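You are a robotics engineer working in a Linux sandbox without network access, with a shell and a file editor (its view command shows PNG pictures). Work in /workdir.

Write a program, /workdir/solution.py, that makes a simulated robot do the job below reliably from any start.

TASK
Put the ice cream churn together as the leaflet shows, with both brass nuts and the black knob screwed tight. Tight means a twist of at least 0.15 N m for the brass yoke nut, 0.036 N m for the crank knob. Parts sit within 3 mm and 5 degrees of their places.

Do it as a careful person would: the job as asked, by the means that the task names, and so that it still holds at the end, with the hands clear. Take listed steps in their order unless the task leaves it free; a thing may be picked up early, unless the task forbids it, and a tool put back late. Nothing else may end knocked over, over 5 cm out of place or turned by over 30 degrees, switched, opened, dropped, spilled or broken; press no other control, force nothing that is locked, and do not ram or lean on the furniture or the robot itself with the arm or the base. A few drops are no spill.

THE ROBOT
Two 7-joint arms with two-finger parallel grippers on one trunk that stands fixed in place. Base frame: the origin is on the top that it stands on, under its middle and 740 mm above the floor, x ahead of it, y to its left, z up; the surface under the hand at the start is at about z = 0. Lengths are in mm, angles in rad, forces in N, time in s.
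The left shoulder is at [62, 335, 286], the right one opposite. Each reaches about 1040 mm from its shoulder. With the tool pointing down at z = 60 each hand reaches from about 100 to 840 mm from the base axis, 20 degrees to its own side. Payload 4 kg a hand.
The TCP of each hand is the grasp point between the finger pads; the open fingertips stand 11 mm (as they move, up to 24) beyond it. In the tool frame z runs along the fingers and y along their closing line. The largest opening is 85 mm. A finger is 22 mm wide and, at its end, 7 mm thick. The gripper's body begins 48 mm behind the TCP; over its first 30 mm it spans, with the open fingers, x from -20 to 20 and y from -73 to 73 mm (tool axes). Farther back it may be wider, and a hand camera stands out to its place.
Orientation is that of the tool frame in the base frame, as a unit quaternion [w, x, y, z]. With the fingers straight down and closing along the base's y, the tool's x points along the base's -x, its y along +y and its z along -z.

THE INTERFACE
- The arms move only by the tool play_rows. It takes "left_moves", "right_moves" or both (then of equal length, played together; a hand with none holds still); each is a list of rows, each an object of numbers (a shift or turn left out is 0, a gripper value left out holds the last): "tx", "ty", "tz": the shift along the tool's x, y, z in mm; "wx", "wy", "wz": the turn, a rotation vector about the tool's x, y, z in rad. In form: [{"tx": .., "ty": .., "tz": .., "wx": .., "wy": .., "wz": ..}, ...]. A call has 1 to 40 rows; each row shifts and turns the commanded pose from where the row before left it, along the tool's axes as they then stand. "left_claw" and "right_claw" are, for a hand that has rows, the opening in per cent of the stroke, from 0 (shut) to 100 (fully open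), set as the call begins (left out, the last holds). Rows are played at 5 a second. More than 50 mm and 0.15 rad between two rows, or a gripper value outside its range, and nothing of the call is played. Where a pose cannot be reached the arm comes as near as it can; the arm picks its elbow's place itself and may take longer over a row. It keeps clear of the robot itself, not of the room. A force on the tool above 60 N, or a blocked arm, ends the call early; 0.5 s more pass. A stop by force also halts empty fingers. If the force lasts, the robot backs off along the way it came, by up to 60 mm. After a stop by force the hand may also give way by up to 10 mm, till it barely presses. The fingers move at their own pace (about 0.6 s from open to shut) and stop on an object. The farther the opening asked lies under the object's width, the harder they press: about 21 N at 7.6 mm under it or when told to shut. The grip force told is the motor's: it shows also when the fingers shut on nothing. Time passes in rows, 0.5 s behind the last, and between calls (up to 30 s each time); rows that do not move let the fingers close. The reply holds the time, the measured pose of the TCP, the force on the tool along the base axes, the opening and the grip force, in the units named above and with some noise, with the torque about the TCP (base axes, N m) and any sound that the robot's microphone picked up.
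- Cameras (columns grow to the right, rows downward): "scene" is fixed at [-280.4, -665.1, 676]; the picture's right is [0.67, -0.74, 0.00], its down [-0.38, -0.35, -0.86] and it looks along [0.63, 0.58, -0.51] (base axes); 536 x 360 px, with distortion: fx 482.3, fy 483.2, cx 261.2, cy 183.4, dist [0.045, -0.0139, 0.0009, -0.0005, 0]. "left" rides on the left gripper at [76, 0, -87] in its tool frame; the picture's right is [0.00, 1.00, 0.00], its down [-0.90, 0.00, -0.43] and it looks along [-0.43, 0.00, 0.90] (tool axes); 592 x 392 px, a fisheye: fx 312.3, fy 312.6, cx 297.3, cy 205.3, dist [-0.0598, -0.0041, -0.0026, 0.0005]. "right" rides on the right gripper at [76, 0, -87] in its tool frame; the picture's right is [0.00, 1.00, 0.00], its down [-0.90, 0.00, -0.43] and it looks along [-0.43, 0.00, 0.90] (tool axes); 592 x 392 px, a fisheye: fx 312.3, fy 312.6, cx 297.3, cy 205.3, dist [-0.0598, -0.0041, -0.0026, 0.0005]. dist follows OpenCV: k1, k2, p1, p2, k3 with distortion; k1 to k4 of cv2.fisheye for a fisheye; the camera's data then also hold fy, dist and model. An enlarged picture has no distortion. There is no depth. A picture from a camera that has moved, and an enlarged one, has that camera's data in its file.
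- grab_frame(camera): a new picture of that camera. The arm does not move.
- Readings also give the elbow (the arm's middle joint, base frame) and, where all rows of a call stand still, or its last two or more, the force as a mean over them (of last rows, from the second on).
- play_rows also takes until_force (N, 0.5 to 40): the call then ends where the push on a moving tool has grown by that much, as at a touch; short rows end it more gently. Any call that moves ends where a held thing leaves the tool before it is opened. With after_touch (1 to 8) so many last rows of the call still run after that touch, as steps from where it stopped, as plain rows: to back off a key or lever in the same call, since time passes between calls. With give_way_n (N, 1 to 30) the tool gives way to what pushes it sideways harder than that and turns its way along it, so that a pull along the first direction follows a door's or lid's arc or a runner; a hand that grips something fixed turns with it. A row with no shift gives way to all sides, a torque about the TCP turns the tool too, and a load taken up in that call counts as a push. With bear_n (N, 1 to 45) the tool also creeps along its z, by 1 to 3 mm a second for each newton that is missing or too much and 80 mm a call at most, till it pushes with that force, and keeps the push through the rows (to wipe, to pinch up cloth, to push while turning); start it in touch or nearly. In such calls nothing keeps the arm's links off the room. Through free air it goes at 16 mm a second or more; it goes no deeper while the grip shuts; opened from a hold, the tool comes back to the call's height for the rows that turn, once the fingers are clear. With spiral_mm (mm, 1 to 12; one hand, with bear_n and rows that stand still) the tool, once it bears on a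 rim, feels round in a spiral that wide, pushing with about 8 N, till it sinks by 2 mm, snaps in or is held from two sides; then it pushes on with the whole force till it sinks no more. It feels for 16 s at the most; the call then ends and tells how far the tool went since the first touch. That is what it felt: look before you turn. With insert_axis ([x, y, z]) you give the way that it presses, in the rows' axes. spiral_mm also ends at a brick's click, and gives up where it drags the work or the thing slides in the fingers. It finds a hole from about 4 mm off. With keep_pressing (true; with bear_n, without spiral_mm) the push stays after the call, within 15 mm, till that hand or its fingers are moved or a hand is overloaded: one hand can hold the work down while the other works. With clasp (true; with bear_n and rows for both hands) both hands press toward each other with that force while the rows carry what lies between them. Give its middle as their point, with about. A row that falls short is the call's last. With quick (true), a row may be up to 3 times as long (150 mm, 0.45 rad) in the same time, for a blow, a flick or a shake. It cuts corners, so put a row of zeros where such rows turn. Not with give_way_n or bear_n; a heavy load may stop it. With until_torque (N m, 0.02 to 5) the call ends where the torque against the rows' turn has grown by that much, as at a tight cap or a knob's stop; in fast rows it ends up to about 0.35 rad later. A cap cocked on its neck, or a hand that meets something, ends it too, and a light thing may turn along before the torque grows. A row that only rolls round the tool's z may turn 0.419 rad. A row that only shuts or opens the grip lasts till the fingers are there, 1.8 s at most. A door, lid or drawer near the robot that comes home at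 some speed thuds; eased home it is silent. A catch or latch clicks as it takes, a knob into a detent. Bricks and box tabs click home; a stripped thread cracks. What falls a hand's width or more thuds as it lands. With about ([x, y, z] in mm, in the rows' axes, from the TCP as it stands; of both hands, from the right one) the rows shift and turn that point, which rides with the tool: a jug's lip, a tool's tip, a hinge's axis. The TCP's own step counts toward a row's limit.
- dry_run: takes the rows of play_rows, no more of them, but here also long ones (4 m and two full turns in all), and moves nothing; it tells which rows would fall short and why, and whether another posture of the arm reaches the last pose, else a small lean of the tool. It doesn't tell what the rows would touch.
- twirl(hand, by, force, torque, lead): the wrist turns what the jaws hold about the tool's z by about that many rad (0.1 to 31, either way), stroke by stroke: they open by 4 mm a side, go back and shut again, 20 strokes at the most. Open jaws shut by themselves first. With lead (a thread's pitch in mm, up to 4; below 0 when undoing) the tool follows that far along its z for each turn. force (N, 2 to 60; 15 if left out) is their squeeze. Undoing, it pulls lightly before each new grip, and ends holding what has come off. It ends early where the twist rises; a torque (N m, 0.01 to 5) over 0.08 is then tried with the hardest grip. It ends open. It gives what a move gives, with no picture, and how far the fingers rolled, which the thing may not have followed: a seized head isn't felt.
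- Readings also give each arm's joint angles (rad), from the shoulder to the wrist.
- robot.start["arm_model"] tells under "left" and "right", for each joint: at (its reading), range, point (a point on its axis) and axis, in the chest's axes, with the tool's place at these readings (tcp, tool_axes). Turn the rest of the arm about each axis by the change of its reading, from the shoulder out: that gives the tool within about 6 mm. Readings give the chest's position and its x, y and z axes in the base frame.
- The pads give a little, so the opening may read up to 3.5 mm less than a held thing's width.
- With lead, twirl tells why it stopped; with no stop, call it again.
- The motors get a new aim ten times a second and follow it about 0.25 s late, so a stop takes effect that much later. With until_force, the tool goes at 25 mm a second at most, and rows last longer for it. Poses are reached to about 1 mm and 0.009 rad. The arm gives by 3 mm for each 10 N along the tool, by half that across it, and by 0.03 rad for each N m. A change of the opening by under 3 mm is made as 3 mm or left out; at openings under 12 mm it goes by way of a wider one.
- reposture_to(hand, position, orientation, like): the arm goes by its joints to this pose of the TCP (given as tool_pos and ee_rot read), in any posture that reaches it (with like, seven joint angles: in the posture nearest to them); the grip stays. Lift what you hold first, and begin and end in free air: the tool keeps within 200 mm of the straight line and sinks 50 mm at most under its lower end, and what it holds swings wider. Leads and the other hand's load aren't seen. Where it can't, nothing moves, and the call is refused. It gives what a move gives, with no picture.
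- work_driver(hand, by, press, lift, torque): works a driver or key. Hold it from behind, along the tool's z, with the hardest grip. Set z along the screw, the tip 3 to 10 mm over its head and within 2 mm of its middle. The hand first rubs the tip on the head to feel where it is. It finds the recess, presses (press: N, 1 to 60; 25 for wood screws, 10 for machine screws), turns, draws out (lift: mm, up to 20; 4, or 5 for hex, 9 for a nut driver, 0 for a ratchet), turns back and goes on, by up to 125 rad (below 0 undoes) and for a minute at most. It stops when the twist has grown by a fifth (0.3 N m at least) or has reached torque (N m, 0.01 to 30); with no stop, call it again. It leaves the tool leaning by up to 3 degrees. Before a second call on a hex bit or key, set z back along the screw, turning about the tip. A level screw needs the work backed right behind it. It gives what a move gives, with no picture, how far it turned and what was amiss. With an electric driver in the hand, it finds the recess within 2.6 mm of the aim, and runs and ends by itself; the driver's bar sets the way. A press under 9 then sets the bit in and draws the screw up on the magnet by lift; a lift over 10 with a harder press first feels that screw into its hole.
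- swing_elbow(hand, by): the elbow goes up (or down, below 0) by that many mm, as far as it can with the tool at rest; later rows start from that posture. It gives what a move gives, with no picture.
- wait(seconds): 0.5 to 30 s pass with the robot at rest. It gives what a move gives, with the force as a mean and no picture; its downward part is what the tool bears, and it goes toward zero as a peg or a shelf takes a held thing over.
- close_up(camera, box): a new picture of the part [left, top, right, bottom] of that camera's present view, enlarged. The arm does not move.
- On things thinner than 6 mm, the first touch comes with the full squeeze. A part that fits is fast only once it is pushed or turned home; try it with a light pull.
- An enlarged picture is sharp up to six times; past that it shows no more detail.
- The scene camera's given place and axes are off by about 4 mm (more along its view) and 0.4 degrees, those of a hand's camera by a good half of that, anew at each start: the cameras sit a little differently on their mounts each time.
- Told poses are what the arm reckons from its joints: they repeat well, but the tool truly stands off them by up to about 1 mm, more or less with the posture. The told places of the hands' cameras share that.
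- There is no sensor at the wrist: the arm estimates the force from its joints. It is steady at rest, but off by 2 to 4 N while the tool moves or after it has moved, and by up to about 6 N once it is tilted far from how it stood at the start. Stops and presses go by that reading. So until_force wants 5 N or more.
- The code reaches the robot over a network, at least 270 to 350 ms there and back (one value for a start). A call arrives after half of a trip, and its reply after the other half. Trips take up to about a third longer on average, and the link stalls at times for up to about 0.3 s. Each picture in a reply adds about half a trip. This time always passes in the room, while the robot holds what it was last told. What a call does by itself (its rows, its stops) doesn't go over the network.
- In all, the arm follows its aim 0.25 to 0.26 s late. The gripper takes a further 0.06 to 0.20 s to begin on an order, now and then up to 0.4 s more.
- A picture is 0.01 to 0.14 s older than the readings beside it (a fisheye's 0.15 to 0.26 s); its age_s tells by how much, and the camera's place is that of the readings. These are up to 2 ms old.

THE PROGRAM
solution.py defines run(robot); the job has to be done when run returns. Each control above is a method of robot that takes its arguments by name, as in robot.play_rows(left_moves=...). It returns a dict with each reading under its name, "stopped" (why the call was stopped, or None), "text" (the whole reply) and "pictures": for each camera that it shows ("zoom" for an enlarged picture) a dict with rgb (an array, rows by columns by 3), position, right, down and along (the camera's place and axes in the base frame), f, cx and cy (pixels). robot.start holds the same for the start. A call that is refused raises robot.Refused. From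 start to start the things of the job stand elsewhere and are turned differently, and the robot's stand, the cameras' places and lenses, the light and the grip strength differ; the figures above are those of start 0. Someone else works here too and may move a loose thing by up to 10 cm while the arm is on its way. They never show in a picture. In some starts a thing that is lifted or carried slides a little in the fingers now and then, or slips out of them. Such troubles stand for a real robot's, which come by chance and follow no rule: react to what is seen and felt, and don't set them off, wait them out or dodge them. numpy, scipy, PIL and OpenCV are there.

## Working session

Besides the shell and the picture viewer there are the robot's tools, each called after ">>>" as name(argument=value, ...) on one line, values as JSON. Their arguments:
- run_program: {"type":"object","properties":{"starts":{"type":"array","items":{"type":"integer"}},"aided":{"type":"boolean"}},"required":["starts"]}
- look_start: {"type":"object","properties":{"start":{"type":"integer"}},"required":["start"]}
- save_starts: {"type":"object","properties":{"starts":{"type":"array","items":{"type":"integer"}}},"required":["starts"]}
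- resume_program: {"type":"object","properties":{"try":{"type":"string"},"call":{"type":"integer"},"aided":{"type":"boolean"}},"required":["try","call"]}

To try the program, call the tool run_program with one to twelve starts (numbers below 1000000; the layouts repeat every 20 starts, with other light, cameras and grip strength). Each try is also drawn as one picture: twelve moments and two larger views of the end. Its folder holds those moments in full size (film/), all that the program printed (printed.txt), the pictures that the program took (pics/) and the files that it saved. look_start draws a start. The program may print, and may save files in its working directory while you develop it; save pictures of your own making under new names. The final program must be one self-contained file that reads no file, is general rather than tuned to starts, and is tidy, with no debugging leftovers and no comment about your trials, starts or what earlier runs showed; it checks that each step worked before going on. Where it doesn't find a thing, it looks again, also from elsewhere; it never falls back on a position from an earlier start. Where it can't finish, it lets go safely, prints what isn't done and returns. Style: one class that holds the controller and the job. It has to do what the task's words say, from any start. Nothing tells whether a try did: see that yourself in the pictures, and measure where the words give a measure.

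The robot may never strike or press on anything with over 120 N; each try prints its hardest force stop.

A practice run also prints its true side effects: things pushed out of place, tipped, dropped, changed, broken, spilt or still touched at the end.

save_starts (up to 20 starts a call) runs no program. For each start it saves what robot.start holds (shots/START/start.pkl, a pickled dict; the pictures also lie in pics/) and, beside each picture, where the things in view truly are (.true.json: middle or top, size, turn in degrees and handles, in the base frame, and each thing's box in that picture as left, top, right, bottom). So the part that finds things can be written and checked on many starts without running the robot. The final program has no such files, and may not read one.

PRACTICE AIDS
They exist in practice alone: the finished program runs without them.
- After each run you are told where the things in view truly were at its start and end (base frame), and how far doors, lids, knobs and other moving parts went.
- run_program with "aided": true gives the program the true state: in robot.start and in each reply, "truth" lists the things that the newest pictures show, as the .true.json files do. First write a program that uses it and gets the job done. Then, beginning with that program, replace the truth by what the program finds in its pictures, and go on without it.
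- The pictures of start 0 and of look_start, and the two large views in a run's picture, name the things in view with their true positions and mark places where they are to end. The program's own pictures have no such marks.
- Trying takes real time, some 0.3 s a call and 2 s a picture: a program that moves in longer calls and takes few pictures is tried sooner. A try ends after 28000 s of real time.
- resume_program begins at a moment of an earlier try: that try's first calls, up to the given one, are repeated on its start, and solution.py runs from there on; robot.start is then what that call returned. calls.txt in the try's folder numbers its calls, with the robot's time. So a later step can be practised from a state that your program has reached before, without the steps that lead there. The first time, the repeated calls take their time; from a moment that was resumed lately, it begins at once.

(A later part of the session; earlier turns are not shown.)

>>> run_program(starts=[173,174,175,176,177,178])

```text
start 173: the program ran to its end; ended at 2294 s after 1096 calls; force stops 0; side effects: none; picture: runs/052_start173/film.png
truly, at the start (base frame, mm): ice cream pail middle [273.0, 49.0, 72.0], turned 9.0 degrees; cream can middle [308.0, 294.0, 63.0], turned 36.0 degrees; ice cream dasher middle [376.0, 97.0, 25.0], turned -176.0 degrees; can cover middle [192.0, 362.0, 21.0], turned -169.0 degrees; churn yoke middle [315.0, -262.0, 23.0], turned -80.0 degrees; ice cream crank middle [340.0, -74.0, 30.0], turned -2.0 degrees; brass yoke nut middle [205.0, 288.0, 18.0], turned 86.0 degrees; brass yoke nut middle [244.0, -94.0, 18.0], turned 116.0 degrees; crank knob middle [188.0, -161.0, 24.0], turned 39.0 degrees; churn leaflet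 middle [522.0, 59.0, 133.0], turned -90.0 degrees; right churn board middle [262.0, -167.0, 5.0], turned -84.0 degrees; left churn board middle [262.0, 299.0, 5.0], turned -87.0 degrees
truly, at the end (base frame, mm): ice cream pail middle [273.0, 49.0, 72.0], turned 8.0 degrees; cream can middle [273.0, 48.0, 68.0], turned 39.0 degrees; ice cream dasher middle [272.0, 48.0, 102.0], turned -179.0 degrees; can cover middle [272.0, 48.0, 128.0], turned -170.0 degrees; churn yoke middle [272.0, 48.0, 142.0], turned 8.0 degrees; ice cream crank middle [268.0, 75.0, 180.0], turned 98.0 degrees; brass yoke nut middle [360.0, 62.0, 138.0], turned 91.0 degrees; brass yoke nut middle [186.0, 36.0, 138.0], turned 28.0 degrees; crank knob middle [272.0, 48.0, 186.0], turned -42.0 degrees; small yellow t-shirt middle [383.0, 530.0, 38.0], its own corners (two of the hem, then the upper outer ends) [[383.0, 518.0, 27.0], [397.0, 536.0, 5.0], [324.0, 552.0, 5.0], [465.0, 570.0, 7.0]], the middle of its top edge [390.0, 591.0, 5.0], 18% lying open; ironing basket middle [380.0, 537.0, 23.0], turned 0.0 degrees
Done: find the parts.
Done: mount the can.
Done: mount the dasher.
Done: mount the cover.
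Done: mount the yoke.
Done: tighten the first nut.
Done: tighten the second nut.
Done: tighten the first nut.
Done: mount the crank.
Done: tighten the knob.
Done: set the crank across the yoke.
The churn is put together.

start 174: the program ran to its end; ended at 2312 s after 1063 calls; force stops 0; side effects: none; picture: runs/052_start174/film.png
truly, at the start (base frame, mm): ice cream pail middle [173.0, 163.0, 72.0], turned -97.0 degrees; cream can middle [355.0, 476.0, 63.0], turned -74.0 degrees; ice cream dasher middle [320.0, 382.0, 92.0], turned 91.0 degrees; can cover middle [240.0, 415.0, 21.0], turned 86.0 degrees; churn yoke middle [340.0, -187.0, 18.0], turned -132.0 degrees; ice cream crank middle [292.0, -39.0, 30.0], turned -1.0 degrees; brass yoke nut middle [178.0, 335.0, 18.0], turned 107.0 degrees; brass yoke nut middle [275.0, 15.0, 18.0], turned -74.0 degrees; crank knob middle [165.0, -39.0, 24.0], turned 101.0 degrees; churn leaflet middle [512.0, 203.0, 133.0], turned -90.0 degrees; small yellow t-shirt middle [383.0, 629.0, 38.0], its own corners (two of the hem, then the upper outer ends) [[383.0, 618.0, 27.0], [397.0, 636.0, 5.0], [324.0, 652.0, 5.0], [465.0, 670.0, 7.0]], the middle of its top edge [390.0, 691.0, 5.0], 18% lying open; right churn board middle [253.0, -68.0, 5.0], turned -91.0 degrees; ironing basket middle [380.0, 637.0, 23.0], turned 0.0 degrees; left churn board middle [255.0, 395.0, 5.0], turned -90.0 degrees
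truly, at the end (base frame, mm): ice cream pail middle [173.0, 163.0, 72.0], turned -98.0 degrees; cream can middle [174.0, 163.0, 68.0], turned -65.0 degrees; ice cream dasher middle [173.0, 162.0, 102.0], turned 74.0 degrees; can cover middle [174.0, 162.0, 128.0], turned 32.0 degrees; churn yoke middle [174.0, 162.0, 142.0], turned -98.0 degrees; ice cream crank middle [200.0, 158.0, 180.0], turned -9.0 degrees; brass yoke nut middle [185.0, 250.0, 138.0], turned -37.0 degrees; brass yoke nut middle [161.0, 76.0, 138.0], turned -112.0 degrees; crank knob middle [173.0, 162.0, 186.0], turned -154.0 degrees; small yellow t-shirt middle [383.0, 629.0, 38.0], its own corners (two of the hem, then the upper outer ends) [[383.0, 618.0, 27.0], [397.0, 636.0, 5.0], [324.0, 652.0, 5.0], [465.0, 670.0, 7.0]], the middle of its top edge [390.0, 691.0, 5.0], 18% lying open; ironing basket middle [380.0, 637.0, 23.0], turned 0.0 degrees
Done: find the parts.
Done: mount the can.
Done: mount the dasher.
Done: mount the cover.
Done: mount the yoke.
Done: tighten the first nut.
Done: tighten the second nut.
Done: tighten the first nut.
Done: mount the crank.
Done: tighten the knob.
Done: set the crank across the yoke.
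The churn is put together.

start 175: the program ran to its end; ended at 2172 s after 1014 calls; force stops 0; side effects: none; picture: runs/052_start175/film.png
truly, at the start (base frame, mm): ice cream pail middle [357.0, -30.0, 72.0], turned 22.0 degrees; cream can middle [397.0, 280.0, 63.0], turned 12.0 degrees; ice cream dasher middle [407.0, 130.0, 92.0], turned -80.0 degrees; can cover middle [296.0, 208.0, 21.0], turned 88.0 degrees; churn yoke middle [356.0, -338.0, 27.0], turned -5.0 degrees; ice cream crank middle [455.0, -217.0, 30.0], turned 23.0 degrees; brass yoke nut middle [345.0, 118.0, 18.0], turned -13.0 degrees; brass yoke nut middle [321.0, -212.0, 18.0], turned -55.0 degrees; crank knob middle [300.0, -263.0, 24.0], turned -95.0 degrees; right churn board middle [359.0, -278.0, 5.0], turned -95.0 degrees; left churn board middle [355.0, 195.0, 5.0], turned -90.0 degrees; churn leaflet middle [615.0, -40.0, 133.0], turned -90.0 degrees
truly, at the end (base frame, mm): ice cream pail middle [358.0, -30.0, 72.0], turned 22.0 degrees; cream can middle [357.0, -31.0, 68.0], turned 22.0 degrees; ice cream dasher middle [357.0, -30.0, 102.0], turned -165.0 degrees; can cover middle [357.0, -30.0, 128.0], turned 88.0 degrees; churn yoke middle [357.0, -30.0, 142.0], turned 22.0 degrees; ice cream crank middle [367.0, -55.0, 180.0], turned -68.0 degrees; brass yoke nut middle [439.0, 3.0, 138.0], turned 42.0 degrees; brass yoke nut middle [276.0, -64.0, 138.0], turned 9.0 degrees; crank knob middle [357.0, -30.0, 186.0], turned -45.0 degrees; small yellow t-shirt middle [483.0, 429.0, 38.0], its own corners (two of the hem, then the upper outer ends) [[483.0, 418.0, 27.0], [497.0, 436.0, 5.0], [424.0, 452.0, 5.0], [565.0, 470.0, 7.0]], the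 middle of its top edge [490.0, 491.0, 5.0], 18% lying open; ironing basket middle [480.0, 437.0, 23.0], turned 0.0 degrees
Done: find the parts.
Done: mount the can.
Done: mount the dasher.
Done: mount the cover.
Done: mount the yoke.
Done: tighten the first nut.
Done: tighten the second nut.
Done: tighten the first nut.
Done: mount the crank.
Done: tighten the knob.
Done: set the crank across the yoke.
The churn is put together.

start 176: the program ran to its end; ended at 2797 s after 1326 calls; force stops 0; side effects: none; picture: runs/052_start176/film.png
truly, at the start (base frame, mm): ice cream pail middle [273.0, 63.0, 72.0], turned -95.0 degrees; cream can middle [407.0, 340.0, 63.0], turned -79.0 degrees; ice cream dasher middle [398.0, 244.0, 92.0], turned -64.0 degrees; can cover middle [265.0, 326.0, 21.0], turned -126.0 degrees; churn yoke middle [388.0, -275.0, 23.0], turned 102.0 degrees; ice cream crank middle [415.0, -33.0, 12.0], turned 170.0 degrees; brass yoke nut middle [250.0, 222.0, 18.0], turned 23.0 degrees; brass yoke nut middle [223.0, -90.0, 18.0], turned -50.0 degrees; crank knob middle [226.0, -190.0, 24.0], turned -137.0 degrees; left churn board middle [315.0, 303.0, 5.0], turned -82.0 degrees; right churn board middle [305.0, -175.0, 5.0], turned -90.0 degrees; churn leaflet middle [569.0, 45.0, 133.0], turned -91.0 degrees; small yellow t-shirt middle [433.0, 530.0, 38.0], its own corners (two of the hem, then the upper outer ends) [[433.0, 518.0, 27.0], [447.0, 536.0, 5.0], [374.0, 552.0, 5.0], [515.0, 570.0, 7.0]], the middle of its top edge [440.0, 591.0, 5.0], 18% lying open; ironing basket middle [430.0, 537.0, 23.0], turned 0.0 degrees
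truly, at the end (base frame, mm): ice cream pail middle [273.0, 63.0, 72.0], turned -94.0 degrees; cream can middle [272.0, 63.0, 68.0], turned -83.0 degrees; ice cream dasher middle [271.0, 63.0, 102.0], turned 78.0 degrees; can cover middle [272.0, 63.0, 128.0], turned -100.0 degrees; churn yoke middle [272.0, 63.0, 142.0], turned 86.0 degrees; ice cream crank middle [298.0, 61.0, 180.0], turned -4.0 degrees; brass yoke nut middle [279.0, 150.0, 138.0], turned -128.0 degrees; brass yoke nut middle [267.0, -25.0, 138.0], turned -110.0 degrees; crank knob middle [271.0, 63.0, 186.0], turned 140.0 degrees; small yellow t-shirt middle [433.0, 530.0, 38.0], its own corners (two of the hem, then the upper outer ends) [[433.0, 518.0, 27.0], [447.0, 536.0, 5.0], [374.0, 552.0, 5.0], [515.0, 570.0, 7.0]], the middle of its top edge [440.0, 591.0, 5.0], 18% lying open; ironing basket middle [430.0, 537.0, 23.0], turned 0.0 degrees
Done: find the parts.
Done: mount the can.
Setback: the dasher did not go home.
Done: mount the dasher.
Done: mount the cover.
Done: mount the yoke.
Done: tighten the first nut.
Done: tighten the second nut.
Done: tighten the first nut.
Setback: the crank slipped out of the fingers.
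Setback: the crank slipped out of the fingers.
Done: mount the crank.
Done: tighten the knob.
Done: set the crank across the yoke.
The churn is put together.

start 177: the program ran to its end; ended at 2746 s after 1306 calls; force stops 0; side effects: none; picture: runs/052_start177/film.png
truly, at the start (base frame, mm): ice cream pail middle [305.0, 135.0, 72.0], turned 173.0 degrees; cream can middle [453.0, 415.0, 63.0], turned -55.0 degrees; ice cream dasher middle [412.0, 312.0, 92.0], turned 84.0 degrees; can cover middle [335.0, 415.0, 21.0], turned -179.0 degrees; churn yoke middle [444.0, -208.0, 23.0], turned -34.0 degrees; ice cream crank middle [470.0, -81.0, 30.0], turned -13.0 degrees; brass yoke nut middle [292.0, 352.0, 18.0], turned 85.0 degrees; brass yoke nut middle [277.0, -100.0, 18.0], turned -45.0 degrees; crank knob middle [383.0, 48.0, 13.0], turned 48.0 degrees; left churn board middle [355.0, 345.0, 5.0], turned -90.0 degrees; small yellow t-shirt middle [483.0, 580.0, 38.0], its own corners (two of the hem, then the upper outer ends) [[483.0, 568.0, 27.0], [497.0, 586.0, 5.0], [424.0, 602.0, 5.0], [565.0, 620.0, 7.0]], the middle of its top edge [490.0, 641.0, 5.0], 18% lying open; right churn board middle [355.0, -125.0, 5.0], turned -90.0 degrees; churn leaflet middle [620.0, 106.0, 133.0], turned -91.0 degrees; ironing basket middle [480.0, 587.0, 23.0], turned 0.0 degrees
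truly, at the end (base frame, mm): ice cream pail middle [304.0, 135.0, 72.0], turned 173.0 degrees; cream can middle [305.0, 135.0, 68.0], turned -60.0 degrees; ice cream dasher middle [305.0, 135.0, 102.0], turned 164.0 degrees; can cover middle [305.0, 135.0, 128.0], turned 175.0 degrees; churn yoke middle [305.0, 135.0, 142.0], turned -7.0 degrees; ice cream crank middle [308.0, 162.0, 180.0], turned 82.0 degrees; brass yoke nut middle [392.0, 123.0, 138.0], turned 36.0 degrees; brass yoke nut middle [217.0, 146.0, 138.0], turned 2.0 degrees; crank knob middle [305.0, 135.0, 186.0], turned 71.0 degrees; small yellow t-shirt middle [483.0, 580.0, 38.0], its own corners (two of the hem, then the upper outer ends) [[483.0, 568.0, 27.0], [497.0, 586.0, 5.0], [424.0, 602.0, 5.0], [565.0, 620.0, 7.0]], the middle of its top edge [490.0, 641.0, 5.0], 18% lying open; ironing basket middle [480.0, 587.0, 23.0], turned 0.0 degrees
Done: find the parts.
Done: mount the can.
Done: mount the dasher.
Setback: the cover is no longer where it was.
Done: mount the cover.
Done: mount the yoke.
Setback: the first nut slipped out of the fingers.
Done: tighten the first nut.
Done: tighten the second nut.
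Done: tighten the first nut.
Setback: the crank slipped out of the fingers.
Done: mount the crank.
Done: tighten the knob.
Done: set the crank across the yoke.
The churn is put together.

start 178: the program ran to its end; ended at 1234 s after 631 calls; force stops 0; side effects: none; picture: runs/052_start178/film.png
truly, at the start (base frame, mm): ice cream pail middle [270.0, 62.0, 72.0], turned 76.0 degrees; cream can middle [457.0, 360.0, 63.0], turned -89.0 degrees; ice cream dasher middle [140.0, 261.0, 25.0], turned 90.0 degrees; can cover middle [359.0, 380.0, 21.0], turned -50.0 degrees; churn yoke middle [357.0, -235.0, 27.0], turned 0.0 degrees; ice cream crank middle [394.0, -145.0, 30.0], turned 0.0 degrees; brass yoke nut middle [345.0, 266.0, 18.0], turned 5.0 degrees; brass yoke nut middle [382.0, -101.0, 18.0], turned -97.0 degrees; crank knob middle [272.0, -154.0, 24.0], turned 11.0 degrees; right churn board middle [355.0, -175.0, 5.0], turned -90.0 degrees; churn leaflet middle [593.0, 91.0, 133.0], turned -90.0 degrees; left churn board middle [355.0, 295.0, 5.0], turned -90.0 degrees
truly, at the end (base frame, mm): ice cream pail middle [270.0, 62.0, 72.0], turned 76.0 degrees; cream can middle [270.0, 62.0, 68.0], turned -90.0 degrees; ice cream dasher middle [514.0, -402.0, 19.0], turned 77.0 degrees; can cover middle [359.0, 380.0, 21.0], turned -50.0 degrees; churn yoke middle [357.0, -235.0, 27.0], turned 0.0 degrees; ice cream crank middle [394.0, -145.0, 30.0], turned 0.0 degrees; brass yoke nut middle [345.0, 266.0, 18.0], turned 5.0 degrees; brass yoke nut middle [382.0, -101.0, 18.0], turned -97.0 degrees; crank knob middle [272.0, -154.0, 24.0], turned 11.0 degrees; small yellow t-shirt middle [483.0, 530.0, 38.0],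 its own corners (two of the hem, then the upper outer ends) [[483.0, 518.0, 27.0], [497.0, 536.0, 5.0], [424.0, 552.0, 5.0], [565.0, 570.0, 7.0]], the middle of its top edge [490.0, 591.0, 5.0], 18% lying open; ironing basket middle [480.0, 537.0, 23.0], turned 0.0 degrees
Done: find the parts.
Done: mount the can.
Setback: the dasher slipped out of the fingers.
Setback: the fingers did not shut on the dasher as they should.
Setback: the fingers did not shut on the dasher as they should.
Setback: the fingers did not shut on the dasher as they should.
Setback: the fingers did not shut on the dasher as they should.
Setback: the fingers did not shut on the dasher as they should.
Setback: the fingers did not shut on the dasher as they should.
Setback: the fingers did not shut on the dasher as they should.
Not done: mount the dasher; mount the cover; mount the yoke; tighten the first nut; tighten the second nut; tighten the first nut; mount the crank; tighten the knob; set the crank across the yoke.
```

View /workdir/runs/052_start178/film.png

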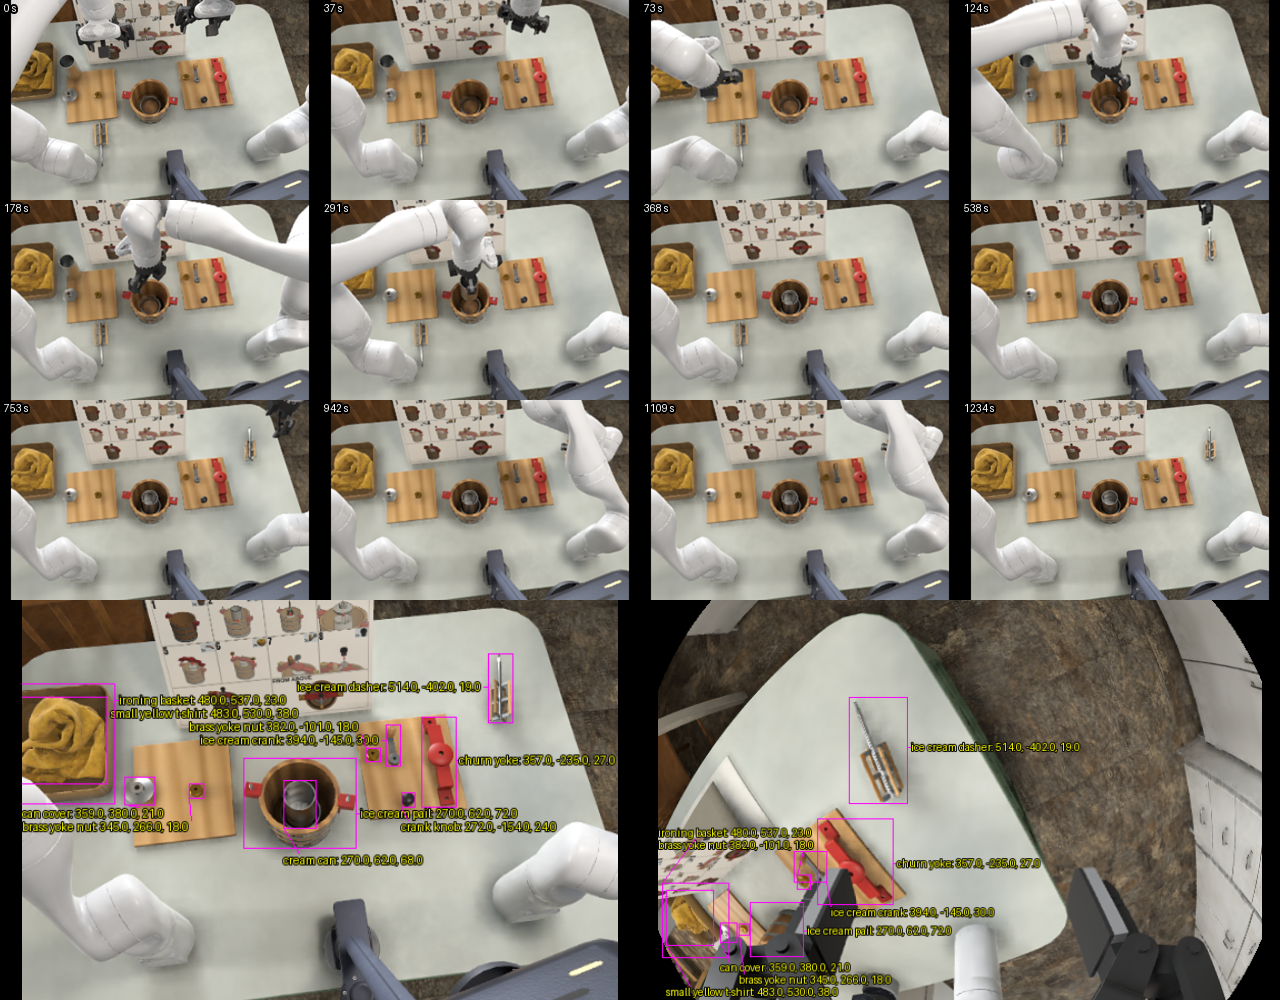

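```bash
cd /workdir; ls src dev; ls runs/052_start178/pics | wc -l
```

```text
dev:
D.json
anch.py
build.sh
bundle.py
chain.py
core0.py
core1.py
det1.py
det2.py
det3.py
dims.py
e1.py
e10.py
e11.py
e12.py
e13.py
e14.py
e15.py
e2.py
e3.py
e4.py
e5.py
e6.py
e7.py
e8.py
e9.py
env.py
fit1.py
fromck.py
grid.py
inst.py
k0.py
last.py
lg.sh
lib0.py
mont.py
ov.py
plan1.py
prof1.py
pushwhy.py
resurvey.py
seq.py
stable.py
stress.py
sub.py
t_post.py
vis.py
why.py
why2.py

src:
a_geom.py
b_parts.py
c_fit.py
cs_search.py
d_arm.py
e_plan.py
f_job.py
242
```

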